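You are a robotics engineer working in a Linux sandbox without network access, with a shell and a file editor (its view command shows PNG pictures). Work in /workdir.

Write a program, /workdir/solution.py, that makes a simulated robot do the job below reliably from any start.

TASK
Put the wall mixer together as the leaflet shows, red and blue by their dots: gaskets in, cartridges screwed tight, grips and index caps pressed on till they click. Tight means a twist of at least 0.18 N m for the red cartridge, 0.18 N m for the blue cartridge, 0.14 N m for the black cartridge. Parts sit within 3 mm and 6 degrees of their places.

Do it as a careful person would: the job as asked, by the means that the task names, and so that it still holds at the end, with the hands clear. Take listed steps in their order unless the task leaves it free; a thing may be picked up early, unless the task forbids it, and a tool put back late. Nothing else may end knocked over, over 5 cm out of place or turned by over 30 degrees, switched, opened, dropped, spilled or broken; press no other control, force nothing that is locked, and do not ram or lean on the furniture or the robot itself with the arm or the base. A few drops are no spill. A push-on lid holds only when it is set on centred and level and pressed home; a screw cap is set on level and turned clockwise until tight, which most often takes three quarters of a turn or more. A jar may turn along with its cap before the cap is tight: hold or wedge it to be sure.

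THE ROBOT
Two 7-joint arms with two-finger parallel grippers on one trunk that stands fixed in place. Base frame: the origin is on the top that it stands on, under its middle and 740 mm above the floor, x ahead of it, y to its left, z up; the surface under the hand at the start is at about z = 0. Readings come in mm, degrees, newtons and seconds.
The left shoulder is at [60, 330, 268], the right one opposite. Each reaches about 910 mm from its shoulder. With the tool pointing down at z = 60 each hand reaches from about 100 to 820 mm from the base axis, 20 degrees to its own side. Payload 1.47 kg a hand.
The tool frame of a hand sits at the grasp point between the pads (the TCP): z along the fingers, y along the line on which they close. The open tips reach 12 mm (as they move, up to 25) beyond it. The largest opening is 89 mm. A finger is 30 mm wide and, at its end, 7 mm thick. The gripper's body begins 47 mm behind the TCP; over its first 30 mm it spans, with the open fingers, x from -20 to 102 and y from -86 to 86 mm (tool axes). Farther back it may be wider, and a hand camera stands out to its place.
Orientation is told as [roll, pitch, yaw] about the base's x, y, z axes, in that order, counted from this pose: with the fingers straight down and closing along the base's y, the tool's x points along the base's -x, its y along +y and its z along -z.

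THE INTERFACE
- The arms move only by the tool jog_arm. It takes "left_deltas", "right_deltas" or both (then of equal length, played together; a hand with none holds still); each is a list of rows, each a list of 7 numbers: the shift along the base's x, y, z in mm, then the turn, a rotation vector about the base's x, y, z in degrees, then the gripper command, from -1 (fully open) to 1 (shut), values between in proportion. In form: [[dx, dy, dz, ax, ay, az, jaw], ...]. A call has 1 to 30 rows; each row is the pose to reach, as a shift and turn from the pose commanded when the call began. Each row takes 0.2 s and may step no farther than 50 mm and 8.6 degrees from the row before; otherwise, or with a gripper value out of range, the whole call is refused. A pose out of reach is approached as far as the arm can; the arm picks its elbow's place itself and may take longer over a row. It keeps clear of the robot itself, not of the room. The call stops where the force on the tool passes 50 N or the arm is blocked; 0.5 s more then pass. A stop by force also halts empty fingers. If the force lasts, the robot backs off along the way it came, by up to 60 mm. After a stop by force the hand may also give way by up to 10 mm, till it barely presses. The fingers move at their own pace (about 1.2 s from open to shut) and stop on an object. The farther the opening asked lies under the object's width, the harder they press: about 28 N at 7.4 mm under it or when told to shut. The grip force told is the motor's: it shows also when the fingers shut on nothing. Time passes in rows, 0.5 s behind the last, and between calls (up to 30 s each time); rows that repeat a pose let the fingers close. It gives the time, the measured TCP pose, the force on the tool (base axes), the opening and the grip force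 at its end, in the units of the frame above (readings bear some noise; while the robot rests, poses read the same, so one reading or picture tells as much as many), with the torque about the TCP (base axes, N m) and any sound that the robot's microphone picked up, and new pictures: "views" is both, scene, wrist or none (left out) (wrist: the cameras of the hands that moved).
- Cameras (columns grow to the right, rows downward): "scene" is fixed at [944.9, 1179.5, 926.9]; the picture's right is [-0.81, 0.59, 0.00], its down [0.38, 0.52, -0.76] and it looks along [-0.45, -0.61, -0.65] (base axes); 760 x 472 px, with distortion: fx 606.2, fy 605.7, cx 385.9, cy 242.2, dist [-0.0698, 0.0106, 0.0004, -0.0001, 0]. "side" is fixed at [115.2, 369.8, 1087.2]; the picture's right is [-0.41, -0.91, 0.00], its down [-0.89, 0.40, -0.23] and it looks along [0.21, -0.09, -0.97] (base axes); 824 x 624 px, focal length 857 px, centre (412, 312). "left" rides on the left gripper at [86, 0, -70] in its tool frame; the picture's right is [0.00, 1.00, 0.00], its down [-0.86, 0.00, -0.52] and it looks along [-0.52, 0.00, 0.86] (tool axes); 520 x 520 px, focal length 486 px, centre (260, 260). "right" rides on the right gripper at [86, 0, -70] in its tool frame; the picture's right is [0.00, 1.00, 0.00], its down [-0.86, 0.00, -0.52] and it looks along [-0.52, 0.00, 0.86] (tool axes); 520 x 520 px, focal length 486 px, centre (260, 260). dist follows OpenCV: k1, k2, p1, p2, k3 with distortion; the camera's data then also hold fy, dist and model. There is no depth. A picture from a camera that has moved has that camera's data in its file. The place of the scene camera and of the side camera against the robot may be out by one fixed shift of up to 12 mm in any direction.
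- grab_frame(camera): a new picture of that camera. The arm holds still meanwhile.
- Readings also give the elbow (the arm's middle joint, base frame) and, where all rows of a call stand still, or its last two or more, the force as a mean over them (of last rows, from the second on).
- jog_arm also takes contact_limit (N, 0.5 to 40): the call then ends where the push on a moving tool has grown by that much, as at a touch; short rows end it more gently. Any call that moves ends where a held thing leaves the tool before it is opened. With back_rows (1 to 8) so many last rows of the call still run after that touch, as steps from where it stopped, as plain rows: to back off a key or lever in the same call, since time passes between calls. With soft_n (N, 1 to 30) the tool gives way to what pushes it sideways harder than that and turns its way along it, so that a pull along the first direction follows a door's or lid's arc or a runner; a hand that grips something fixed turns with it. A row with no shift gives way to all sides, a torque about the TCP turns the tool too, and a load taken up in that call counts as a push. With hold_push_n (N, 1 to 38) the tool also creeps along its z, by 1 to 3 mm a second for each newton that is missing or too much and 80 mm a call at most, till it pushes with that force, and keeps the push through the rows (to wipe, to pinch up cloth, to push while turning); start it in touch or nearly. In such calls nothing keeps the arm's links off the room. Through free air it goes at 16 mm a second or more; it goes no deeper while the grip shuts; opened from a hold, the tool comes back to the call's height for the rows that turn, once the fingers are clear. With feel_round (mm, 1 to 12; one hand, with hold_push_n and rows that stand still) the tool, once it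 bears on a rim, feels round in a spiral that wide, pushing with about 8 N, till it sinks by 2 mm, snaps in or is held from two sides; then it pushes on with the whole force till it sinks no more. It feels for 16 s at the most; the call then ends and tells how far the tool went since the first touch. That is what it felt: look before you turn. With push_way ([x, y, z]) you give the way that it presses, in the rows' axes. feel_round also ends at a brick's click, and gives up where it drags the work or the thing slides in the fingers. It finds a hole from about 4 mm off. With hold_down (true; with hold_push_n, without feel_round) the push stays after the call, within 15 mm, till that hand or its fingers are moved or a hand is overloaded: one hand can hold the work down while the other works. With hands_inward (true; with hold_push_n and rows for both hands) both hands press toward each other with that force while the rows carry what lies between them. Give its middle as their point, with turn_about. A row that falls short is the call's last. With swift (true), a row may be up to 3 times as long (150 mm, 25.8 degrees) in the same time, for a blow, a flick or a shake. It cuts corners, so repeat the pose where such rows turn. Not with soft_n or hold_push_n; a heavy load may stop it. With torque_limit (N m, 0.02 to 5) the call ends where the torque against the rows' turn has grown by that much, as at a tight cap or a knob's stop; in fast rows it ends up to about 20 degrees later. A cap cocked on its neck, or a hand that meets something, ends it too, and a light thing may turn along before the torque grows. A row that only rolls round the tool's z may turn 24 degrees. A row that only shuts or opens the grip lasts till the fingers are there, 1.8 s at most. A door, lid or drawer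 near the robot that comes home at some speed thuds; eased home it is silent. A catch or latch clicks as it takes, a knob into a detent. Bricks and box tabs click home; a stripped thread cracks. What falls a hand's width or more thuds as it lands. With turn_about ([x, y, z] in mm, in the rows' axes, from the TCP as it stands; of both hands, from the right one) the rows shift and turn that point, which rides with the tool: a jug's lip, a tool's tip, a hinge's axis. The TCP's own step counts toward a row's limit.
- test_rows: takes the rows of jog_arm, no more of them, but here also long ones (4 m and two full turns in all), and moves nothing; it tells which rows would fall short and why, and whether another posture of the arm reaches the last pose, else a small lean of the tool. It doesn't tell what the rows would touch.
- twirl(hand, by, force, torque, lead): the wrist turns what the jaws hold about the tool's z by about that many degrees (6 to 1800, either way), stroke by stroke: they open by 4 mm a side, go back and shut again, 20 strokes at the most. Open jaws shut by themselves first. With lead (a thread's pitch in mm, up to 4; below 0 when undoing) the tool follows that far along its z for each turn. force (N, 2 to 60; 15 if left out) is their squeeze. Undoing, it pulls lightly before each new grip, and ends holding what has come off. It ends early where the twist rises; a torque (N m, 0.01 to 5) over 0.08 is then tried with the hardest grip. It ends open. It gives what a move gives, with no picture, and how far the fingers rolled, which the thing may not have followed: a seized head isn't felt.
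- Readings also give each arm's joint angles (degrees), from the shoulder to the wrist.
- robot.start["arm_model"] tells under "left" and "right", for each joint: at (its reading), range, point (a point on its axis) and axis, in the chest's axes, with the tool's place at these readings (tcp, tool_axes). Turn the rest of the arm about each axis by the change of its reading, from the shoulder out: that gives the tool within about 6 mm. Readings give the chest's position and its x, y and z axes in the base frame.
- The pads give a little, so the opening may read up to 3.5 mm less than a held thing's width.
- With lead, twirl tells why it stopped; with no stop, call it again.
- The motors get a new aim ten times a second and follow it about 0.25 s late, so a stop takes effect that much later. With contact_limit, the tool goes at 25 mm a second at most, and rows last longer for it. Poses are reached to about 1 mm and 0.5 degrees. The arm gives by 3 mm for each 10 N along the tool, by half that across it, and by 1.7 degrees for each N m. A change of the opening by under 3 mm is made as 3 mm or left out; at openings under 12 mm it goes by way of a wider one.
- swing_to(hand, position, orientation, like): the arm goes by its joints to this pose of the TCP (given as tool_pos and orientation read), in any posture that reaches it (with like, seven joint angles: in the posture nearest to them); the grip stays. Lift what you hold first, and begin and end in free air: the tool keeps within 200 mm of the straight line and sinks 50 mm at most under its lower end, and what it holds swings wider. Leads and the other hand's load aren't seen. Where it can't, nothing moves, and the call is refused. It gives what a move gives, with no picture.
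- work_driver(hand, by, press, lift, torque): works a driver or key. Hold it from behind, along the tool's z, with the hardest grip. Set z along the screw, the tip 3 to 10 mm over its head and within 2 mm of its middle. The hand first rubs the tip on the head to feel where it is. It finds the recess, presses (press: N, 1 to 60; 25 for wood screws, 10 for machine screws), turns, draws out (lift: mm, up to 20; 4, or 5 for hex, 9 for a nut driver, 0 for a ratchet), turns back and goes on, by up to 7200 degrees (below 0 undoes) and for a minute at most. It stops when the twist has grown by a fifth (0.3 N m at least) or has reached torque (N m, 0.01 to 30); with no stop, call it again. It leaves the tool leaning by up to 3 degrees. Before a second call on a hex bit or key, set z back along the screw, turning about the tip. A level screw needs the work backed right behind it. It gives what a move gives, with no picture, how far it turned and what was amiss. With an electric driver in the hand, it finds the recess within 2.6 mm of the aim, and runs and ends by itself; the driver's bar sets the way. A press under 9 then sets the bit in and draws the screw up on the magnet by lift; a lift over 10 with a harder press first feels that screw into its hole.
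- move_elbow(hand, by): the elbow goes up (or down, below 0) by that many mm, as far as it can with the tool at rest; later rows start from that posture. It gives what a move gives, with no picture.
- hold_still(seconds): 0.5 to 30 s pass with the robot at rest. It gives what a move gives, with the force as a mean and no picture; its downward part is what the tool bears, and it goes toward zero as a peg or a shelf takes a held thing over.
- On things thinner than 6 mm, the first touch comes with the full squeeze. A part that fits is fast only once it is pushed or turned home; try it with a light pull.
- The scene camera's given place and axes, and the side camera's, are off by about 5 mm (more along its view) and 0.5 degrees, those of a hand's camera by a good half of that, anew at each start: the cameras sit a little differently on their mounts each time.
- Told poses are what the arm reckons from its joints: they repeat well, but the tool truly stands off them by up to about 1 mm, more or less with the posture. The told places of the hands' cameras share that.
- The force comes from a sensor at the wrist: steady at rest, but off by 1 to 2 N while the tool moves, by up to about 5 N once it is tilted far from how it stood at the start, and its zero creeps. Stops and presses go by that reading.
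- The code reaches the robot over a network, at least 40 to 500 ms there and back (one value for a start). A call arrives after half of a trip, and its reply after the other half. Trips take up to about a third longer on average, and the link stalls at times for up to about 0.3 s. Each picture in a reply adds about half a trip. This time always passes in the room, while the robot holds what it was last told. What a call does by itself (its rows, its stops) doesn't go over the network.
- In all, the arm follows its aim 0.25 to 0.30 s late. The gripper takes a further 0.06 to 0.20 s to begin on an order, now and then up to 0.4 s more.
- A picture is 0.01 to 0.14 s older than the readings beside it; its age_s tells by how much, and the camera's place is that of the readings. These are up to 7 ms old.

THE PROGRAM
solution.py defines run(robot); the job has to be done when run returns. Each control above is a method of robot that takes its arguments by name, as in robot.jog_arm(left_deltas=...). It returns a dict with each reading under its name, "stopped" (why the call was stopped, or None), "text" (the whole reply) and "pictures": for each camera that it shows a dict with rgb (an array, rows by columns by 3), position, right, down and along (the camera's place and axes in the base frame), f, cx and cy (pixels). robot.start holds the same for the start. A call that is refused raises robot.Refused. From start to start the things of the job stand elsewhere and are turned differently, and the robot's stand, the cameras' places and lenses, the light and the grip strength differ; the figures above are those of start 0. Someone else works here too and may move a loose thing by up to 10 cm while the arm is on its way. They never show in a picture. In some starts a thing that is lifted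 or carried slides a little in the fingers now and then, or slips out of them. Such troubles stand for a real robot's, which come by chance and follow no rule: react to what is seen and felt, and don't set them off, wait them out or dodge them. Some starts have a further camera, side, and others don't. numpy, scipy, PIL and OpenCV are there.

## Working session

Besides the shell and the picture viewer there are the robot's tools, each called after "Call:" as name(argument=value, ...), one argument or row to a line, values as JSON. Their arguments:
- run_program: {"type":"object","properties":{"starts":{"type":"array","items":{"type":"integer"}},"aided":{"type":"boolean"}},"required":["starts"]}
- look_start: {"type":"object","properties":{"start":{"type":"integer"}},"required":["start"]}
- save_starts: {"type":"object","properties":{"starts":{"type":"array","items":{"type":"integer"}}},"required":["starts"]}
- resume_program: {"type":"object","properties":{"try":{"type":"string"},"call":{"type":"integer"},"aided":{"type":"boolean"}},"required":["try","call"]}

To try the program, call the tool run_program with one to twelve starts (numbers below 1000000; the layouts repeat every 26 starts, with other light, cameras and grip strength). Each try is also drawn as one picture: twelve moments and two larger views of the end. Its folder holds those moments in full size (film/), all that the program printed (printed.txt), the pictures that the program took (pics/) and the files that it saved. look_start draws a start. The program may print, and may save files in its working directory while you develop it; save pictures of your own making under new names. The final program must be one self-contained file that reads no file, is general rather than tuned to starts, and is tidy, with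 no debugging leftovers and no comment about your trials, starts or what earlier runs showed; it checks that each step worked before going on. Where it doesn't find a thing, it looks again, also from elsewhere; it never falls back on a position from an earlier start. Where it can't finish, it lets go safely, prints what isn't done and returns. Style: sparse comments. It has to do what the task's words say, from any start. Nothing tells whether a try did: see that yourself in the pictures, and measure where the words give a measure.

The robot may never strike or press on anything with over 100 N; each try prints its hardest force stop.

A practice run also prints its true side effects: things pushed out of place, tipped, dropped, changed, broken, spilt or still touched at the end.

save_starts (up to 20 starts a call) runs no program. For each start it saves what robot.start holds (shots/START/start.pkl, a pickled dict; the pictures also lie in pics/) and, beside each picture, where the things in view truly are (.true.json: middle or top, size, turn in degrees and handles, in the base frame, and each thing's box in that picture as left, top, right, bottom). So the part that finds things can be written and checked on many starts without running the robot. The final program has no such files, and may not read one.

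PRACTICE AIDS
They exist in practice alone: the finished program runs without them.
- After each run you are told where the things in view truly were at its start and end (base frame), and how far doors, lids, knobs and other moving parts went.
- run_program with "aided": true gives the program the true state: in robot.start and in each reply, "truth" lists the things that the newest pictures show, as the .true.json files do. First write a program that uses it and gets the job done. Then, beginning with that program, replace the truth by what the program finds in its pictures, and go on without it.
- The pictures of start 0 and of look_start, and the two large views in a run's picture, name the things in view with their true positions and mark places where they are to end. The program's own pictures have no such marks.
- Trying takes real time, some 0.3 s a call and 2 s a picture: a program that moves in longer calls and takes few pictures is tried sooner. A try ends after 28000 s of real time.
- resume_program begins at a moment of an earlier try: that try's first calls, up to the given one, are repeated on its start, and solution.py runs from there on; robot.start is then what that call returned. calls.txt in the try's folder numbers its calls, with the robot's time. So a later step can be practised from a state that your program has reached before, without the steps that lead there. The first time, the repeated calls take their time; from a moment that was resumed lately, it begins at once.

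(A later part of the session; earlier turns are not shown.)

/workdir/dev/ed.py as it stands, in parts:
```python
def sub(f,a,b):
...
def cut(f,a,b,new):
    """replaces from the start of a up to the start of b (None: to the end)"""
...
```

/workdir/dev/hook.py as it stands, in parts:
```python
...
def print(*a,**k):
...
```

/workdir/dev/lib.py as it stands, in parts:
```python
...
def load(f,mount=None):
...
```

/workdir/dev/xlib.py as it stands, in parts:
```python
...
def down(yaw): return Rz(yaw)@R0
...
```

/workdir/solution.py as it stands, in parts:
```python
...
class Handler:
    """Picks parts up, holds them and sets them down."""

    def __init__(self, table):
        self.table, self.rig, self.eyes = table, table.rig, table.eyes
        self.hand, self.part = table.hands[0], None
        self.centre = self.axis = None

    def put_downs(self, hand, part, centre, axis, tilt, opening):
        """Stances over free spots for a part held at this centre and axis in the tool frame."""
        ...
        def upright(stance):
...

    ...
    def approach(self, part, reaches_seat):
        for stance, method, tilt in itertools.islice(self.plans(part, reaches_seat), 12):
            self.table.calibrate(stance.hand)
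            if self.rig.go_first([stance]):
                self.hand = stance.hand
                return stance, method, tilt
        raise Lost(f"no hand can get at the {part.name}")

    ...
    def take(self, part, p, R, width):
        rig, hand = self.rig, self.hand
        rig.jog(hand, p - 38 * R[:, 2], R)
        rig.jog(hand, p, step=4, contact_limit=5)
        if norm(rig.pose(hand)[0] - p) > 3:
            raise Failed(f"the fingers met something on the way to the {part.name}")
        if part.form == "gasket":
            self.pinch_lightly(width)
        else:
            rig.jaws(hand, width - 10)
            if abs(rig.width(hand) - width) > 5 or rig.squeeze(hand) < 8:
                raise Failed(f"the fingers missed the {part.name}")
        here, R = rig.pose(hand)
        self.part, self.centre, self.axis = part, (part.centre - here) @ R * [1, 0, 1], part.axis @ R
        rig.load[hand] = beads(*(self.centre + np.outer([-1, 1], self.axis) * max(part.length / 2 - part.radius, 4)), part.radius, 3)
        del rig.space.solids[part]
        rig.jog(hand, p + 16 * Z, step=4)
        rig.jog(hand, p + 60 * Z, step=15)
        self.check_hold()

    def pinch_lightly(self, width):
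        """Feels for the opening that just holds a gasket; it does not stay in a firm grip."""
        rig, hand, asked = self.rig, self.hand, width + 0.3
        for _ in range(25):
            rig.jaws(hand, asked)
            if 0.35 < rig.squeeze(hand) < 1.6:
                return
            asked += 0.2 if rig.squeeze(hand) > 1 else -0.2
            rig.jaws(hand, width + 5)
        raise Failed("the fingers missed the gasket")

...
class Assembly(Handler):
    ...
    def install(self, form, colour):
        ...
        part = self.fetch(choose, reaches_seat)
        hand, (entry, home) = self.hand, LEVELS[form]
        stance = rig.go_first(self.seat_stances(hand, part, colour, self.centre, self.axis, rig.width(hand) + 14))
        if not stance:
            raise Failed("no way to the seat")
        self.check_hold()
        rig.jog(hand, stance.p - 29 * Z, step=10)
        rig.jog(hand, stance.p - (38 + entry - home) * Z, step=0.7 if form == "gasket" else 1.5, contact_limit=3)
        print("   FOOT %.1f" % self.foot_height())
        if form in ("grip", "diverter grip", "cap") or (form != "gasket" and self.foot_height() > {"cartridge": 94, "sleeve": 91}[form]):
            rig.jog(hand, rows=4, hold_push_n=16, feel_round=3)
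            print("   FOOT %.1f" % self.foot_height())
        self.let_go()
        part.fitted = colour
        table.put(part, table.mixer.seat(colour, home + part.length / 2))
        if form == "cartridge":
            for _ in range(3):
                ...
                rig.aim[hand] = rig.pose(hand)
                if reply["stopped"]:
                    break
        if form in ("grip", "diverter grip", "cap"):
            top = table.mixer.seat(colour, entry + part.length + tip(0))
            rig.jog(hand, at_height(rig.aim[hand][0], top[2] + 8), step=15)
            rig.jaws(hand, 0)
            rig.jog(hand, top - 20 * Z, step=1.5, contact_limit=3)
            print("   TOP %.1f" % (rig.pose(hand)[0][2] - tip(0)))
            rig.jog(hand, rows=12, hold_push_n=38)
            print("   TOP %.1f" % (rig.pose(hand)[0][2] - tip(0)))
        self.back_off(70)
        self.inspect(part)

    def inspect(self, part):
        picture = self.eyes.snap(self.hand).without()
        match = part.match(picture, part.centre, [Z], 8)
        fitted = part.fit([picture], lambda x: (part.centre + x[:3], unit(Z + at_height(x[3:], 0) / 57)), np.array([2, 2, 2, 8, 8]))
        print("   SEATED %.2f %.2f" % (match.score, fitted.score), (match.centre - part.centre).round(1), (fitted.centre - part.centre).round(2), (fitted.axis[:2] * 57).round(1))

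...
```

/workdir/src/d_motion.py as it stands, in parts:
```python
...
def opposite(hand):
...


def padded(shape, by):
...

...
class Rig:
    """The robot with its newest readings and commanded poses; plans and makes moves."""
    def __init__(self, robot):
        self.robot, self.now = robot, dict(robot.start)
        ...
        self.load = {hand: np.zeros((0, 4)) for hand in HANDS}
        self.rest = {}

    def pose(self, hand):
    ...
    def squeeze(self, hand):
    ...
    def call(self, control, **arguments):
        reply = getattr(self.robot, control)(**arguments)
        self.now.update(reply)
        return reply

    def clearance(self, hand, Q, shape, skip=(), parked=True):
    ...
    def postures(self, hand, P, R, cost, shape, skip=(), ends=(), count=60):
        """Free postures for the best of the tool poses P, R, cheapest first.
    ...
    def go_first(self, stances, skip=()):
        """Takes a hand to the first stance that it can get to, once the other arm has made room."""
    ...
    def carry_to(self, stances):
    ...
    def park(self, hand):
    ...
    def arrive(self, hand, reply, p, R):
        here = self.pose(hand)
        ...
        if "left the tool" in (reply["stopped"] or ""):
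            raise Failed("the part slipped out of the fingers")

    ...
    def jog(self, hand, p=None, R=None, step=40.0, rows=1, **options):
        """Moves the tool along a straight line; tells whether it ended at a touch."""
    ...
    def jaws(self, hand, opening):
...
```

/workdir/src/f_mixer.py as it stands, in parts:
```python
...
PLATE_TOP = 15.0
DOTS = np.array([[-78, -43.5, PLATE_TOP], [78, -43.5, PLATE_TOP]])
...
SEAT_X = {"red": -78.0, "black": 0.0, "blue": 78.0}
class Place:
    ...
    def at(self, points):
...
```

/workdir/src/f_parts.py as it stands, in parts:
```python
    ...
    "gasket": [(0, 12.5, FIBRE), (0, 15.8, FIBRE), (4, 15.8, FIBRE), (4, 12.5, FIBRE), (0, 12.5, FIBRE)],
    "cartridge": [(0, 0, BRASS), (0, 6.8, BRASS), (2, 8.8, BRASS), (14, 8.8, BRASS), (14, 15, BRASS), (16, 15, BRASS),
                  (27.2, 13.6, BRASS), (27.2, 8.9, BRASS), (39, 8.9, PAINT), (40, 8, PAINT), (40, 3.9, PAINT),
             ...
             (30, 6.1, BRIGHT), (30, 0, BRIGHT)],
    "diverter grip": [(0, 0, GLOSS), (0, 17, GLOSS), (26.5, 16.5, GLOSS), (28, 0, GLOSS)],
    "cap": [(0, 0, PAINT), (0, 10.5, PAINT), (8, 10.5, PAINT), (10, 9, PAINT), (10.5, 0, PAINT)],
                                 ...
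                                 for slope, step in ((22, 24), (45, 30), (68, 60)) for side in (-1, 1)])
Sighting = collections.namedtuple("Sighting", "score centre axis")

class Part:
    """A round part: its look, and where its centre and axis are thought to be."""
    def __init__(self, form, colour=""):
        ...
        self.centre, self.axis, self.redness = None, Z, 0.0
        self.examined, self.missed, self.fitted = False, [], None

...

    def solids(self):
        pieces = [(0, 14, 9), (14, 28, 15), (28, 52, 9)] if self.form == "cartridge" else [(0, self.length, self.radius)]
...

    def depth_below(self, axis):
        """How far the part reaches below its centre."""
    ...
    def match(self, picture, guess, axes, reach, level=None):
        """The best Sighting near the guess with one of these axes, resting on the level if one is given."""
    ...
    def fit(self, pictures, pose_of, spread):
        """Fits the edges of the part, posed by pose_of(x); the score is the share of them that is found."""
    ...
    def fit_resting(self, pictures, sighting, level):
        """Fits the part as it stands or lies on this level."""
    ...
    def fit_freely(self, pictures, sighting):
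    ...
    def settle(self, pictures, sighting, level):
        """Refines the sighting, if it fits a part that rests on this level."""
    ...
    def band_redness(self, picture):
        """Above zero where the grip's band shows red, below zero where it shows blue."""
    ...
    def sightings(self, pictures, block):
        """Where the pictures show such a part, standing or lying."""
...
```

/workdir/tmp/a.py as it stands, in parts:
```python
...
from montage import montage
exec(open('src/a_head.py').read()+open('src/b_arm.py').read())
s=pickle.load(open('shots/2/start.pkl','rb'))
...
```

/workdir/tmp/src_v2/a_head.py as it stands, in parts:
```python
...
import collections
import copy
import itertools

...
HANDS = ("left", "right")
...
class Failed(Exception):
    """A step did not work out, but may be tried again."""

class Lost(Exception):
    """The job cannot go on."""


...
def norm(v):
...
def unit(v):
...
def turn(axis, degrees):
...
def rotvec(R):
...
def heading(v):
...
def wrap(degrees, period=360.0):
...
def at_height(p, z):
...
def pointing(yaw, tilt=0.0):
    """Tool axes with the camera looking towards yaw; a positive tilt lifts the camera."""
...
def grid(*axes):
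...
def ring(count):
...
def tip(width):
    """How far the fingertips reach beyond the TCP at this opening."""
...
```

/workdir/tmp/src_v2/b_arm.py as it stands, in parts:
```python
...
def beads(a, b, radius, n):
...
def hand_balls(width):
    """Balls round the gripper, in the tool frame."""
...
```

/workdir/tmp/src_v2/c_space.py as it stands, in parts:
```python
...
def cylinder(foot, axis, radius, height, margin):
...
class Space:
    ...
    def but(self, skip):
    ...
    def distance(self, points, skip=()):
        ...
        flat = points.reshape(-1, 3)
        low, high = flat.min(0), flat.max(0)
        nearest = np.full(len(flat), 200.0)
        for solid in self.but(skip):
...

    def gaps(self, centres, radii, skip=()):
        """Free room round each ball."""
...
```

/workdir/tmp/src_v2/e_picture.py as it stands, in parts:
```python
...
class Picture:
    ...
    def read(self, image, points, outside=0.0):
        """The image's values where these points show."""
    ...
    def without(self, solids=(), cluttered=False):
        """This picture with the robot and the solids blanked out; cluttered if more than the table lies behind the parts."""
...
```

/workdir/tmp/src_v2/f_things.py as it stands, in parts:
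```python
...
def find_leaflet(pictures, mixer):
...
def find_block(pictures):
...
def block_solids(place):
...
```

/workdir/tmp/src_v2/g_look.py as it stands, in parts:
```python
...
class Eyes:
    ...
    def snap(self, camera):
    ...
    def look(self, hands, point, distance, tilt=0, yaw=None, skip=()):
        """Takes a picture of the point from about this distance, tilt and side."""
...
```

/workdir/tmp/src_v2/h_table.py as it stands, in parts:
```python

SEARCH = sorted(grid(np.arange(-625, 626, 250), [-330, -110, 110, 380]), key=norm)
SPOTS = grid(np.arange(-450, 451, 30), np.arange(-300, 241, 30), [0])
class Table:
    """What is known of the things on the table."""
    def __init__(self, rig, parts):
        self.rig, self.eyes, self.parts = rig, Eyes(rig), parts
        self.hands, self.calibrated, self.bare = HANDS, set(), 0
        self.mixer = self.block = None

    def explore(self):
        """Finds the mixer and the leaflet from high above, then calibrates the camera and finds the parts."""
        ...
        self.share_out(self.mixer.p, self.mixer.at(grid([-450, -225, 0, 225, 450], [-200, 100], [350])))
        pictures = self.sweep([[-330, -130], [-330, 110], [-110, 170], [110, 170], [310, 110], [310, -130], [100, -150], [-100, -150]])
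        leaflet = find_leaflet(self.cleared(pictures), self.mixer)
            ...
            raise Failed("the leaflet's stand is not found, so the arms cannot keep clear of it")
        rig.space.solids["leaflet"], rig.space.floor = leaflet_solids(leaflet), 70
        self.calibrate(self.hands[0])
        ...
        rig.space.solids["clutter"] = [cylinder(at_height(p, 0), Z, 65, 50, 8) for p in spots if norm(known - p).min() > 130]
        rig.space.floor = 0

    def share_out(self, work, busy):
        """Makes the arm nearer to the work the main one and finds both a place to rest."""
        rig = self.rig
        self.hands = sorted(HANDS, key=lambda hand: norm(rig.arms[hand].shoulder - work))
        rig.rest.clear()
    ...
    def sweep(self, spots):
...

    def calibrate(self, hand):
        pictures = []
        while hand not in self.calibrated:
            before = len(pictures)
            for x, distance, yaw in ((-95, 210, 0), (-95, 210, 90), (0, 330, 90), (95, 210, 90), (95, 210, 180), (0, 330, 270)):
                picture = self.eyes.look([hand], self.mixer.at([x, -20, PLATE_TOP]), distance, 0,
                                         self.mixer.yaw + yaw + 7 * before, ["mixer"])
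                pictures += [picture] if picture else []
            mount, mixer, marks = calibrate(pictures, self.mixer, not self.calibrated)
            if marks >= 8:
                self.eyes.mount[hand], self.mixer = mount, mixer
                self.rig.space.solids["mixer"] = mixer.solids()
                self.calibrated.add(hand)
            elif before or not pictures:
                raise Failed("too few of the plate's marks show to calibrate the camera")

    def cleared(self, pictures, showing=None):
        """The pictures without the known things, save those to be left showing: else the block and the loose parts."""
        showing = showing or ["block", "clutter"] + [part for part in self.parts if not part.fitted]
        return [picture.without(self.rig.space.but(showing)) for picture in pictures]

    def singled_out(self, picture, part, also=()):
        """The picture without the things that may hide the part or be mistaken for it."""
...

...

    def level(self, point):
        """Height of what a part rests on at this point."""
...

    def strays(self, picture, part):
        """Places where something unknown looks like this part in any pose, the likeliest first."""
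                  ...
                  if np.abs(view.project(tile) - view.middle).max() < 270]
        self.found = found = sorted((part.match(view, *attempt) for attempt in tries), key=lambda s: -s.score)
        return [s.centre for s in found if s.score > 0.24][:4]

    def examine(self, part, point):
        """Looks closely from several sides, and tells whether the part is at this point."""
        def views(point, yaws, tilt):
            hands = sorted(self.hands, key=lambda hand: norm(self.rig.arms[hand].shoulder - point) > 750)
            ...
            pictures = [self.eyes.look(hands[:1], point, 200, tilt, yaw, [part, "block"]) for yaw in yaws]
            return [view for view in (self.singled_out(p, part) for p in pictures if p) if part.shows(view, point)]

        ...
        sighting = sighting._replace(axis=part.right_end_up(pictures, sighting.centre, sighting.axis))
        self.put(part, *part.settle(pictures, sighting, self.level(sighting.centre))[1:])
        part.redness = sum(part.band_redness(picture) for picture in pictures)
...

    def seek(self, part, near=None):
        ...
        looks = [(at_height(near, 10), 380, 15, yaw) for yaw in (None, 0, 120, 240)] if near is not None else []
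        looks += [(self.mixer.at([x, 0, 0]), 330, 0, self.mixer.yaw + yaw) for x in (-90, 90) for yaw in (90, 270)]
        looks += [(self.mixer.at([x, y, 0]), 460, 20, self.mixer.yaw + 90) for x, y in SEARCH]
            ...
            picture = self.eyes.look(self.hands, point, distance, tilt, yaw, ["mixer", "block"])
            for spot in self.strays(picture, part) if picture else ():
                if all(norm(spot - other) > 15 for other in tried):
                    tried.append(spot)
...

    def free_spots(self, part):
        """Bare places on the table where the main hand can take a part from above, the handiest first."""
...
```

```bash
cd /workdir && PYTHONPATH=dev python3 - <<'E'
from ed import *
f='src/h_table.py'
sub(f,'''        self.hands, self.calibrated, self.bare = HANDS, set(), 0
''','''        self.hands, self.mixer_for, self.bare = HANDS, {}, 0
''')
cut(f,'''        pictures = self.sweep([[-330''','''        rig.space.solids["leaflet"]''','''        pictures = []
        for scale in (1, 0.6, 1.3):
            pictures += self.sweep(scale * ROUND)
            leaflet = find_leaflet(self.cleared(pictures), self.mixer)
            if leaflet:
                break
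        else:
            raise Failed("the leaflet's stand is not found, so the arms cannot keep clear of it")
''')
sub(f,'''SEARCH = sorted(''','''ROUND = np.array([[-330, -130], [-330, 110], [-110, 170], [110, 170], [310, 110], [310, -130], [100, -150], [-100, -150]])
SEARCH = sorted(''')
cut(f,'    def calibrate(self, hand)','    def cleared','''    def calibrate(self, hand):
        """Finds how this hand's camera sits, and where the mixer stands as this arm reckons."""
        pictures, marks = [], 0
        if hand in self.mixer_for:
            return
        for offset in (0, 45):
            for x, distance, yaw in ((-95, 210, 0), (-95, 210, 90), (0, 330, 90), (95, 210, 90), (95, 210, 180), (0, 330, 270)):
                picture = self.eyes.look([hand], self.mixer.at([x, -20, PLATE_TOP]), distance + 2 * offset, 0,
                                         self.mixer.yaw + yaw + offset, ["mixer"])
                pictures += [picture] if picture else []
            mount, mixer, marks = calibrate(pictures, self.mixer, 1 if self.mixer_for else 50)
            if marks >= 8:
                break
        if not self.mixer_for:
            if marks < 8:
                raise Failed("too few of the plate's marks show to calibrate the camera")
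            self.mixer, self.rig.space.solids["mixer"] = mixer, mixer.solids()
        self.eyes.mount[hand], self.mixer_for[hand] = mount, mixer

''')
sub(f,'''        pictures, marks = [], 0
        if hand in self.mixer_for:
            return
''','''        if hand in self.mixer_for:
            return
        pictures = []
''')
cut(f,'    def singled_out','    def level','''    def singled_out(self, picture, part, also=(), point=None):
        """The picture without the things that may hide the part or be mistaken for it, save those right under the point."""
        under = [p for p in self.parts if p.fitted and point is not None and norm((p.centre - point)[:2]) < 25]
        solids = self.rig.space.but([part, *under, "mixer", "block", "leaflet", "clutter", "feet"])
        body = self.mixer.solids()[1:] if point is None or point[2] < 70 else []
        dots = [cylinder(dot, Z, 10, 0, 0) for dot in self.mixer.at(DOTS) if part.form == "cap"]
        return picture.without([*solids, *body, *dots, *also], cluttered=True)

    def place_block(self, pictures):
        block = find_block(self.cleared(pictures))
        if block and (not self.block or norm(block.p - self.block.p) > 25):
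            self.block, self.rig.space.solids["block"] = block, block_solids(block)

    def take_stock(self, pictures):
        self.place_block(pictures)
        pictures, seen = self.cleared(pictures), []
        around = self.mixer.at(SPOTS)[:, None] + np.vstack([20 * ring(4), 55 * ring(10)])
        self.bare = np.max([picture.read(picture.table(), around) for picture in pictures], 0).mean(1) > 0.9
        kinds = {part.name: part for part in self.parts}
        claims = [(sighting, name) for name, part in kinds.items() for sighting in part.sightings(pictures, self.block)]
        for sighting, name in sorted(claims, key=lambda claim: -claim[0].score):
            part = next((p for p in self.parts if p.name == name and p not in seen), None)
            if part and sighting.score > 0.2 and all(norm(sighting.centre - p.centre) > p.radius + 8 for p in seen):
                self.put(part, sighting.centre, sighting.axis)
                self.read_band(part, pictures)
                seen.append(part)

    def read_band(self, part, pictures):
        """Notes which of the two banded grips is the red one."""
        redness = sum(part.band_redness(picture) for picture in pictures)
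        for grip in (p for p in self.parts if p.form == part.form == "grip" and abs(redness) > 2):
            grip.redness = redness if grip is part else -redness

    def put(self, part, centre, axis=Z, trust=SEEN):
        part.centre, part.axis, part.trust = centre, axis, trust
        self.rig.space.solids[part] = part.solids()

''')
cut(f,'    def examine(self','''        def views(''','''    def confirm(self, part, picture):
        """Tells whether a close picture shows the part in its place, and refines that place if the view is steep enough."""
        level, reach = part.centre[2] - part.depth_below(part.axis), 3 if part.trust == EXAMINED else 8
        for view, least in ((*self.cleared([picture], [part, "block"]), 0.5), (self.singled_out(picture, part, (), part.centre), 0.2)):
            first = part.match(view, part.centre, [part.axis], reach, level)
            fitted = part.fit_resting([view], first, level)
            if first.score * fitted.score > least and norm(fitted.centre - part.centre) < 1.5 * reach:
                if unit(picture.p - part.centre)[2] > 0.57:
                    self.put(part, fitted.centre, fitted.axis, part.trust)
                self.read_band(part, [view])
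                return True
        return False

    def examine(self, part, point):
        """Looks closely from several sides, and tells whether the part is at this point."""
''')
sub(f,'(self.singled_out(p, part) for p in pictures if p)','(self.singled_out(p, part, (), point) for p in pictures if p)')
cut(f,'        self.put(part, *part.settle(','        looks += [(self.mixer.at([x, 0, 0])','''        self.put(part, *part.settle(pictures, sighting, self.level(sighting.centre))[1:], EXAMINED)
        self.read_band(part, pictures)
        return True

    def seek(self, part):
        """Finds out how a part lies: looks where it is thought to be, then round that place, then all over the table."""
        near, tried = part.centre, []
        if near is not None and self.examine(part, near):
            return
        self.rig.space.solids.pop(part, None)
        looks = [(at_height(near, 10), 380, 15, yaw) for yaw in (None, 0, 120, 240)] if near is not None else []
''')
sub(f,'''            for spot in self.strays(picture, part) if picture else ():
''','''            if picture and self.level(point) not in (0, PLATE_TOP):
                self.place_block([picture])
            for spot in self.strays(picture, part) if picture else ():
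''')
sub(f,'self.found = found = ','found = ')
cut(f,'    def free_spots',None,'''    def free_spots(self, part, hand, fitter):
        """Bare places on the table where the hand can leave a part for the fitter to take from above, the handiest first."""
        space, spots = self.rig.space, self.mixer.at(SPOTS)
        stretch = [np.abs(norm((spots - self.rig.arms[h].shoulder)[:, :2]) - 440) for h in (hand, fitter)]
        room = np.minimum(space.gaps(spots + 90 * Z, 0, [part]), space.distance(spots + 5 * Z, [part]))
        cost = (norm(spots - self.mixer.p) + norm(spots - part.centre)) / 30 + sum(stretch) / 20 - np.minimum(room, 100) / 2
        chosen = []
        for i in np.argsort(cost + 100 * (stretch[1] > 200)):
            if room[i] > 45 and self.bare[i] and stretch[0][i] < 260 and all(norm(spots[i] - p) > 80 for p in chosen):
                chosen.append(spots[i])
        return np.array(chosen[:8]).reshape(-1, 3)
''')
sub('src/f_parts.py','self.examined, self.missed, self.fitted = False, [], None','self.trust, self.missed, self.fitted = GUESSED, [], None')
sub('src/f_parts.py','''Sighting = collections''','''GUESSED, SEEN, EXAMINED = range(3)
Sighting = collections''')
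sub('src/f_parts.py','''    def solids(self):''','''    def upright(self):
        return self.axis[2] > 0.995

    def solids(self):''')
sub('src/d_motion.py','''        self.rest = {}
''','''        self.rest, self.clicks = {}, 0
''')
sub('src/d_motion.py','''        self.now.update(reply)
''','''        self.now.update(reply)
        self.clicks += any(line.startswith("heard") and ("snap" in line or "click" in line) for line in reply["text"].splitlines())
''')
E
cat > src/i_handle.py <<'E'


# Taking and setting down

# Where a part is pinched: how far from its foot when it lies, how much farther when it stands,
# and how far the fingertips may then reach on without meeting anything on the seat.
PINCH = {"gasket": (2, 0, 4), "cartridge": (21, 2, 5.5), "sleeve": (16, 4, 11), "grip": (12, 3, 9),
         "diverter grip": (14, 4, 11), "cap": (4.75, 1.75, 4.5)}
# What a part is taken for: the tool's leans and rolls against its axis, and how far from upright it is then left.
Purpose = collections.namedtuple("Purpose", "leans rolls tumble")
FIT = Purpose([0], [0], 0)
STAND = Purpose(np.arange(-45, 61, 7.5), [0], 0)
LAY = Purpose(np.r_[-135:-60:7.5, 67.5:151:7.5], [0], 90)
FREE = Purpose([0], [-90, 90], 0)
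MOVE = Purpose(np.arange(157.5, 225, 7.5), [0], 180)
Grasps = collections.namedtuple("Grasps", "P R cost tilt width opening")


def lowest(R, width):
    """Height of the lowest corner of the fingertips over the TCP."""
    return (R[..., 2, :] @ grid([-15, 15], [-width / 2 - 12, width / 2 + 12], [tip(width)]).T).min(-1)


def awkward(tilt):
    return 25 * (tilt / np.where(tilt > 0, 55, 42)) ** 2


def first_lift(part):
    return 16 if part.form == "cartridge" else 8


def slim_hand(part, width):
    return padded(hand_balls(width + 6), -1.6 * (part.form == "gasket"))


def grasps(table, part, purpose):
    """The best pinch for each attitude of the tool that serves the purpose, with the tilt to set the part down at."""
    spin, lean, roll = grid(np.arange(0, 360, 15), purpose.leans, purpose.rolls).T
    R = turn(Z, heading(part.axis)) @ turn(Y, np.degrees(np.arccos(part.axis[2]))) @ pointing(spin, lean) @ turn(X, roll)
    usable = (R[:, 2, 2] < -0.4) & (np.abs(R[:, 2, 1]) < 0.6) & (R[:, 2, 0] > -0.76)
    R, tilt = R[usable], (lean - purpose.tumble * np.sign(lean))[usable]
    pitch, bank = np.degrees(np.arcsin(R[:, 2, :2].T))
    if part.form == "cap" and purpose is LAY:
        tilt = np.clip(lean[usable], -45, 60)

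    height, rise, deepest = PINCH[part.form]
    offset, width = (0, part.length) if purpose is FREE else (height + rise * part.axis[2] - part.length / 2, 2 * part.radius)
    least, depths = (0.5, [1.4, 4]) if part.form == "gasket" else (1.5, [3, 4.5, 7, 11])
    shift, depth = grid([-11, -6, 0, 6, 11], np.minimum(depths, deepest if purpose is FIT else 11)).T
    pinch = np.c_[shift, 0 * shift, tip(width) - depth]
    P = part.centre + offset * part.axis - pinch @ R.transpose(0, 2, 1)

    final = pointing(0, tilt)
    axis = (final @ (part.axis @ R)[..., None])[..., 0]
    fall = least + final[:, 2] @ pinch.T - (part.depth_below(axis) + offset * axis[:, 2] + lowest(final, width))[:, None]
    i, j = np.nonzero((P[..., 2] + lowest(R, width)[:, None] >= table.level(part.centre) + least)
                      & (fall < (16 if part.length < 12 else 1)))
    room, space, shape = np.full(P.shape[:2], -np.inf), table.rig.space, slim_hand(part, width)
    room[i, j] = (space.distance(shape[:, :3] @ R[i].transpose(0, 2, 1) + P[i, j, None], [part]) - shape[:, 3]).min(1)
    cost = 2 * (np.abs(shift) - np.minimum(depth, 9) + np.maximum(fall, 0)) + np.where(room > 0, 3 * np.maximum(8 - room, 0), np.inf)
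    best = np.arange(len(R)), cost.argmin(1)

    way_out = part.centre + first_lift(part) * Z - R[:, None, :, 2] * [[15], [30], [45]]
    cost = (cost[best] + awkward(pitch) + 0.8 * awkward(tilt) + np.abs(bank)
            + 3 * np.maximum(part.radius - space.distance(way_out, [part]).min(1), 0)
            + sum(30 * np.exp(-(norm(rotvec(R @ other.T)) / 40) ** 2) for other in part.missed if len(R)))
    return Grasps(P[best], R, cost, tilt, np.full(len(R), width), width + np.clip(room[best] + 4.5, 6, 14))


class Handler:
    """Picks parts up, holds them and sets them down."""

    def __init__(self, table):
        self.table, self.rig, self.eyes = table, table.rig, table.eyes
        self.hand, self.fitters = table.hands[0], table.hands
        self.part = self.centre = self.axis = self.tilt = None

    def put_downs(self, hand, part, centre, axis, tilt, width):
        """Stances 50 mm over free spots for a part held at this centre and axis in the tool frame."""
        rig, spots, final = self.rig, self.table.free_spots(part, hand, self.fitters[0]), pointing(0, tilt)
        rank, yaw = grid(np.arange(len(spots)), np.arange(0, 360, 30)).T
        R = pointing(yaw, tilt)
        P = spots[rank.astype(int)] + part.depth_below(final @ axis) * Z - R @ centre
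        P[:, 2] = np.maximum(P[:, 2], 1 - lowest(final, width))
        cost = 4 * rank + 0.1 * np.abs(wrap(yaw + 90 - heading(rig.aim[hand][1][:, 1])))
        return rig.postures(hand, P + 50 * Z, R, cost, hand_balls(width + 14), [part], [P, P - 60 * R[:, :, 2]], 24)

    def plans(self, part):
        """Ways to take the part, the best first: the purpose, the stance to look from and the grasp."""
        hands = self.fitters[0], opposite(self.fitters[0])
        order = [(hand, purpose) for purpose in (FIT, STAND, LAY, FREE, MOVE) for hand in hands]
        if part.form != "gasket":
            order[1:3] = order[2], order[1]
        for hand, purpose in order:
            if purpose is FIT and not (hand in self.fitters and part.upright()):
                continue
            options, settable = grasps(self.table, part, purpose), {}
            if not np.isfinite(options.cost).any():
                continue
            P, back, lift = options.P, options.R[:, :, 2], first_lift(part)
            for stance in self.rig.postures(hand, P - 70 * back, options.R, options.cost, slim_hand(part, options.width[0]),
                                            [part], [P - 20 * back, P, P + lift * Z - (60 - lift) * back], 30):
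                grasp = Grasps(*(values[stance.index] for values in options))
                if grasp.tilt not in settable:
                    settable[grasp.tilt] = purpose is FIT or any(self.put_downs(
                        hand, part, (part.centre - grasp.P) @ grasp.R, part.axis @ grasp.R, grasp.tilt, grasp.width))
                if settable[grasp.tilt]:
                    yield purpose, stance, grasp

    def approach(self, part):
        """Brings a hand near the part and looks again; gives the purpose and the grasp if the part is still there."""
        for purpose, stance, grasp in itertools.islice(self.plans(part), 20):
            self.table.calibrate(stance.hand)
            self.hand = stance.hand
            if self.rig.go_first([stance]):
                break
        else:
            raise Lost(f"no hand can get at the {part.name}")
        self.rig.jaws(self.hand, grasp.opening)
        centre, axis = part.centre, part.axis
        if not self.table.confirm(part, self.eyes.snap(self.hand)) or norm(part.centre - centre) > 5:
            if part.trust != EXAMINED:
                part.trust = GUESSED
                return None, None
        R = Rotation.from_rotvec(np.cross(axis, part.axis)).as_matrix()
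        return purpose, grasp._replace(P=part.centre + R @ (grasp.P - centre), R=R @ grasp.R)

    def take(self, part, grasp):
        rig, hand, ahead = self.rig, self.hand, grasp.R[:, 2]
        part.trust = GUESSED
        part.missed.append(grasp.R)
        flush = grasp.P[2] + lowest(grasp.R, grasp.width) < self.table.level(part.centre) + 1
        touched = (rig.jog(hand, grasp.P - 45 * ahead, grasp.R, step=5, contact_limit=6)
                   or rig.jog(hand, grasp.P - 4 * flush * ahead, step=4, contact_limit=5)
                   or flush and rig.jog(hand, grasp.P + 5 * ahead, step=0.7, contact_limit=3))
        if norm(rig.pose(hand)[0] - grasp.P - 1.5 * flush * ahead) > 3:
            raise Failed(f"the fingers did not get down to the {part.name}")
        if touched:
            rig.jog(hand, rig.aim[hand][0] - (tip(grasp.width) - tip(grasp.opening) + 0.5) * ahead)
        if part.form == "gasket" and grasp.width > part.length:
            self.pinch_lightly(grasp.width)
        else:
            rig.jaws(hand, grasp.width - 14)
            if not -7 - (part.form == "cartridge") < rig.width(hand) - grasp.width < 3:
                raise Failed(f"the fingers missed the {part.name}")
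        p, R = rig.pose(hand)
        self.part, self.centre, self.axis, self.tilt = part, (part.centre - p) @ R * [1, 0, 1], part.axis @ R, grasp.tilt
        rig.load[hand] = beads(*(self.centre + np.outer([-1, 1], self.axis) * max(part.length / 2 - part.radius, 4)), part.radius, 3)
        del rig.space.solids[part]
        p = grasp.P + first_lift(part) * Z
        if rig.jog(hand, p, step=4, contact_limit=15) or rig.jog(hand, p - (60 - first_lift(part)) * ahead, step=5, contact_limit=15):
            self.let_go()
            part.trust = GUESSED
            raise Failed(f"the {part.name} is caught on something")
        self.check_hold()
        part.missed.pop()

    def pinch_lightly(self, width):
        """Feels for the opening that just holds a gasket; it does not stay in a firm grip."""
        rig, hand, asked = self.rig, self.hand, width + 0.1
        for _ in range(15):
            rig.jaws(hand, asked)
            if 0.35 < rig.squeeze(hand) < 1.6:
                return
            asked += 0.2 if rig.squeeze(hand) > 1 else -0.2
            rig.jaws(hand, width + 5)
        raise Failed("the fingers missed the gasket")

    def check_hold(self):
        """Makes sure that the part is still held: by the grip's force, or by a picture where that is too light to tell."""
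        rig, part = self.rig, self.part
        if rig.squeeze(self.hand) > 5 and rig.width(self.hand) > 2:
            return
        p, R = rig.pose(self.hand)
        fitted = part.form == "gasket" and part.fit([self.eyes.snap(self.hand).without()],
                                                    lambda x: (p + R @ (self.centre + x), R @ self.axis), np.array([3, 0.5, 2]))
        if not fitted or fitted.score < 0.5:
            raise Slipped()
        self.centre = (fitted.centre - p) @ R * [1, 0, 1]

    def let_go(self):
        rig, hand = self.rig, self.hand
        p, R = rig.pose(hand)
        self.table.put(self.part, p + R @ self.centre, R @ self.axis)
        rig.load[hand], self.part = np.zeros((0, 4)), None
        rig.jaws(hand, rig.width(hand) + 14)

    def back_off(self, by=60):
        p, R = self.rig.aim[self.hand]
        return self.rig.jog(self.hand, p - by * R[:, 2], step=5, contact_limit=15)

    def set_down(self):
        rig, table, hand, part = self.rig, self.table, self.hand, self.part
        stance = rig.carry_to(self.put_downs(hand, part, self.centre, self.axis, self.tilt, rig.width(hand)))
        if not stance:
            raise Lost(f"there is no free spot in reach for the {part.name}")
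        spot = stance.p + stance.R @ self.centre
        if rig.jog(hand, stance.p - 42 * Z, step=4, contact_limit=5) and rig.pose(hand)[0][2] > stance.p[2] - 40:
            table.bare &= norm(table.mixer.at(SPOTS) - at_height(spot, 0)) > 70
            raise Failed("something stands on the spot that seemed free")
        if rig.pose(hand)[0][2] < stance.p[2] - 41:
            rig.jog(hand, stance.p - 58 * Z, step=1, contact_limit=3)
        self.let_go()
        axis = Z if part.upright() else part.axis
        table.put(part, at_height(part.centre, part.depth_below(axis)), axis)
        part.missed.clear()
        self.back_off()
E
cat > src/j_job.py <<'E'


# Assembly

STEPS = [(form, colour) for form, colours in (
    ("gasket", ("red", "blue")), ("cartridge", SEAT_X), ("sleeve", SEAT_X), ("grip", ("red",)),
    ("diverter grip", ("black",)), ("grip", ("blue",)), ("cap", ("red", "blue"))) for colour in colours]
# Height of each part's foot where it meets what is on the seat, below which it may be let go, and where it is home.
LEVELS = {"gasket": (99, 102, 96), "cartridge": (99, 94, 85.5), "sleeve": (138, 91.5, 88), "grip": (138, 131.5, 126.5),
          "diverter grip": (137, 130.5, 125.5), "cap": (157, 153.7, 150)}
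PRESSED = ("grip", "diverter grip", "cap")
HOVER = 20


class Assembly(Handler):
    """Fits the parts to the mixer."""

    def choose(self, form, colour):
        loose = [p for p in self.table.parts if p.form == form and p.colour in ("", colour) and not p.fitted]
        if form == "grip":
            return max(loose, key=lambda p: p.redness * (1 if colour == "red" else -1))
        return min(loose, key=lambda p: p.centre is None)

    def seat(self, colour, z, hand=None):
        return self.table.mixer_for.get(hand or self.hand, self.table.mixer).seat(colour, z)

    def seat_stances(self, hand, part, colour, centre=None):
        """Stances over the seat for a part held upright at this centre in the tool frame."""
        (entry, _, home), (height, rise, deepest) = LEVELS[part.form], PINCH[part.form]
        if centre is None:
            centre = (tip(2 * part.radius) + height + rise - deepest - part.length / 2) * Z
        R = pointing(np.arange(0, 360, 15))
        P = self.seat(colour, part.length / 2, hand) - R @ centre
        skip = ["mixer", part] + [p for p in self.table.parts if p.fitted == colour]
        shape = padded(hand_balls(2 * part.radius + 14), 4)
        return self.rig.postures(hand, P + (entry + HOVER) * Z, R, np.zeros(len(R)), shape, skip, [P + home * Z])

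    def install(self, form, colour):
        table, trouble = self.table, None
        self.fitters = [hand for hand in table.hands if any(self.seat_stances(hand, self.choose(form, colour), colour))]
        if not self.fitters:
            raise Lost("no hand reaches the seat")
        for _ in range(20):
            part, self.rig.clicks = self.choose(form, colour), 0
            print("STEP", form, colour, _)
            try:
                placed, trouble = self.recover(part, colour, trouble) if trouble else self.bring(part, colour), None
                if placed:
                    self.fasten(part, colour)
                    part.fitted = colour
                    table.put(part, table.mixer.seat(colour, LEVELS[form][2] + part.length / 2))
                    return
            except Failed as failure:
                print(f"{form}, {colour} seat: {failure}; trying again")
                trouble = failure
        raise Lost("too many tries have failed")

    def bring(self, part, colour):
        """Takes the part a stage nearer to its seat; tells whether it is now on it."""
        if part.trust < (SEEN if part.upright() else EXAMINED):
            self.table.seek(part)
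        purpose, grasp = self.approach(part)
        if not grasp or self.choose(part.form, colour) is not part:
            return False
        self.take(part, grasp)
        if purpose is FIT:
            self.place(part, colour)
        else:
            self.set_down()
        return purpose is FIT

    def place(self, part, colour):
        def foot():
            p, R = rig.pose(hand)
            return (p + R @ self.centre)[2] - part.length / 2

        rig, hand, (entry, rest, home) = self.rig, self.hand, LEVELS[part.form]
        stance = rig.carry_to(self.seat_stances(hand, part, colour, self.centre))
        if not stance:
            raise Failed("there is no way to the seat")
        self.check_hold()
        p = self.seat(colour, part.length / 2) - stance.R @ self.centre
        if not rig.jog(hand, p + (entry + 5) * Z, step=3, contact_limit=4):
            rig.jog(hand, p + (home - 3) * Z, step=0.7 if part.form == "gasket" else 1.5, contact_limit=3)
        print("   FOOT %.1f" % foot())
        for radius in (3, 6):
            if part.form != "gasket" and (foot() > rest or (part.form in PRESSED and radius == 3)):
                rig.jog(hand, rows=4, hold_push_n=16, feel_round=radius)
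                print("   FOOT %.1f" % foot())
        if foot() > rest and not rig.clicks:
            raise Failed(f"the {part.name} does not go onto its seat")
        self.let_go()

    def fasten(self, part, colour):
        """Screws or presses the part home, with the open hand over it, and checks that it is there."""
        rig, hand, top = self.rig, self.hand, LEVELS[part.form][2] + part.length
        part.trust = GUESSED
        if part.form == "gasket":
            self.back_off(70)
            if not self.shows_on_seat(part, colour, self.eyes.snap(hand)):
                raise Failed("the gasket does not show on its seat")
            return
        if part.form == "cartridge":
            self.tighten(colour)
        opening = 28 if part.form == "sleeve" else 0
        over = self.seat(colour, top + tip(opening))
        rig.jog(hand, at_height(rig.aim[hand][0], over[2] + 20), step=10)
        rig.jaws(hand, opening)
        rig.jog(hand, over + 16 * Z)
        rig.jog(hand, over - 5 * Z, step=1.5, contact_limit=3)
        print("   TOP %.1f" % (rig.pose(hand)[0][2] - over[2]))
        if part.form in PRESSED and rig.pose(hand)[0][2] > over[2] - 3:
            self.press()
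            print("   TOP %.1f" % (rig.pose(hand)[0][2] - over[2]))
        proud = rig.pose(hand)[0][2] - over[2]
        rig.jog(hand, over + 60 * Z, step=15)
        if abs(proud) > 3 or (part.form in PRESSED and not rig.clicks):
            raise Failed(f"the {part.name} is not home")

    def tighten(self, colour):
        rig, hand = self.rig, self.hand
        rig.jog(hand, self.seat(colour, 108 + tip(26)), step=4, contact_limit=5)
        for _ in range(4):
            reply = rig.call("twirl", hand=hand, by=1800, force=15, torque=0.35, lead=1.8)
            rig.aim[hand], rig.opening[hand] = rig.pose(hand), rig.width(hand)
            if "torque asked for" in (reply["stopped"] or ""):
                return
        raise Failed("the cartridge does not come tight")

    def press(self):
        rig, hand = self.rig, self.hand
        for _ in range(3):
            rig.jog(hand, rows=12, hold_push_n=38)
            if rig.clicks:
                return
            rig.jog(hand, rig.pose(hand)[0] + 5 * Z)
            rig.jog(hand, rig.aim[hand][0] - 25 * Z, step=1, contact_limit=40)

    def shows_on_seat(self, part, colour, picture, heights=(0,)):
        view = picture.without((), True)
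        home = self.seat(colour, LEVELS[part.form][2] + part.length / 2)
        first = max((part.match(view, home + height * Z, [Z], 2) for height in heights), key=lambda s: s.score)
        fitted = part.fit_freely([view], first)
        print("   SEATED %.2f %.2f" % (first.score, fitted.score), (fitted.centre - home).round(1))
        return first.score > (0.45 if part.form in ("gasket", "cap") else 0.3) and fitted.score > 0.6

    def recover(self, part, colour, trouble):
        """Frees the hand after a failure; tells whether the part has slipped right onto its seat."""
        rig, table = self.rig, self.table
        if self.part and isinstance(trouble, Slipped):
            self.let_go()
            fall = part.centre - np.arange(0, part.centre[2], 2)[:, None] * Z
            landed = np.minimum(rig.space.distance(fall, [part]), fall[:, 2]) < min(part.radius, part.length / 2) + 2
            table.put(part, fall[landed.argmax()], Z, GUESSED)
            if norm((part.centre - self.seat(colour, 0))[:2]) < 20 and rig.go_first(self.seat_stances(self.hand, part, colour), [part]):
                entry, _, home = LEVELS[part.form]
                rig.jaws(self.hand, 2 * part.radius + 14)
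                self.back_off(30)
                return self.shows_on_seat(part, colour, self.eyes.snap(self.hand), np.arange(0, min(entry - home, 12), 2))
        caught = self.back_off(40)
        if self.part and caught:
            self.let_go()
            self.back_off()
        elif self.part:
            self.set_down()
        return False

    def withdraw(self):
        """Lowers anything still held onto what lies below, and takes both hands out of the way."""
        rig = self.rig
        with contextlib.suppress(Failed):
            if self.part:
                rig.jog(self.hand, at_height(rig.aim[self.hand][0], 0), step=4, contact_limit=4)
                self.let_go()
                self.back_off()
        for hand in HANDS:
            with contextlib.suppress(Failed):
                rig.park(hand)


def run(robot):
    parts = [Part(form, colour if form in ("cartridge", "diverter grip", "cap") else "") for form, colour in STEPS]
    table, left = Table(Rig(robot), parts), list(STEPS)
    assembly = Assembly(table)
    try:
        table.explore()
        while left:
            assembly.install(*left[0])
            left.pop(0)
    except (Failed, Lost) as reason:
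        print(f"Stopped: {reason}. Not done: " + ", ".join(f"{form} on the {colour} seat" for form, colour in left))
    assembly.withdraw()
E
PYTHONPATH=dev python3 - <<'E'
from ed import *
sub('src/a_head.py','import copy\n','import contextlib\nimport copy\n')
sub('src/a_head.py','''class Lost(''','''class Slipped(Failed):
    def __init__(self):
        super().__init__("the part slipped out of the fingers")


class Lost(''')
sub('src/d_motion.py','raise Failed("the part slipped out of the fingers")','raise Slipped()')
sub('src/c_space.py','''        low, high = flat.min(0), flat.max(0)
''','''        low, high = flat.min(0, initial=9999), flat.max(0, initial=-9999)
''')
sub('src/h_table.py','''        rig.space.floor = 0
''','''        rig.space.floor = 0
        for part in self.parts:
            if part.centre is None:
                with contextlib.suppress(Lost):
                    self.seek(part)
''')
E
cat dev/layout.py | head -30; ./build dev/hook.py
```

```text
import json,glob,pickle,cv2,numpy as np,sys
sys.path.insert(0,'dev')
from montage import montage
def things(s):
    T={}
    for f in glob.glob(f'shots/{s}/pics/*.true.json'):
        for t in json.load(open(f))['things']:
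            T[(t['name'],tuple(t.get('centre',t.get('top',[]))))]=t
    return list(T.values())
if __name__=='__main__':
    ims=[]
    S=[int(a) for a in sys.argv[1:]]
    for s in S:
        d=pickle.load(open(f'shots/{s}/start.pkl','rb'))
        im=np.full((260,440,3),60,np.uint8)
        P=lambda x,y:(int(220-y/4),int(230-x/4))
        for y in(330,-330): 
            cv2.circle(im,P(60,y),16,(255,255,255),1); cv2.circle(im,P(60,y),50,(90,90,90),1);cv2.circle(im,P(60,y),175,(90,90,90),1)
        cv2.circle(im,P(0,0),10,(255,255,255),1)
        T=things(s)
        for t in T:
            n=t['name'];c=(0,0,255) if 'red' in n else (255,100,0) if 'blue' in n else (0,0,0) if 'black' in n else (200,200,200)
            x,y,_=t['centre'];a=np.radians(t['yaw']);sx,sy,_=t['size']
            if 'cartridge' in n and t['tilt']>45: sx=52
            u=np.array([np.cos(a),np.sin(a)]);v=np.array([-u[1],u[0]])
            if 'grip' in n or 'sleeve' in n or 'cap' in n or 'gasket' in n: cv2.circle(im,P(x,y),int(sx/8),c,-1 if 'grip' in n else 1)
            else: cv2.polylines(im,[np.array([P(*(np.array([x,y])+i*u*sx/2+j*v*sy/2)) for i,j in((1,1),(1,-1),(-1,-1),(-1,1))])],True,c,1)
        for h in('left','right'): cv2.drawMarker(im,P(*d[h+'_tool_pos'][:2]),(0,255,0),0,8)
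        ims.append(im)
        print(s,len(T),sorted(set(t['name'] for t in T if not any(k in t['name'] for k in('grip','sleeve','cap','gasket','cartridge')))), [(t['tilt']) for t in T if t['tilt']])
1768 solution.py
```

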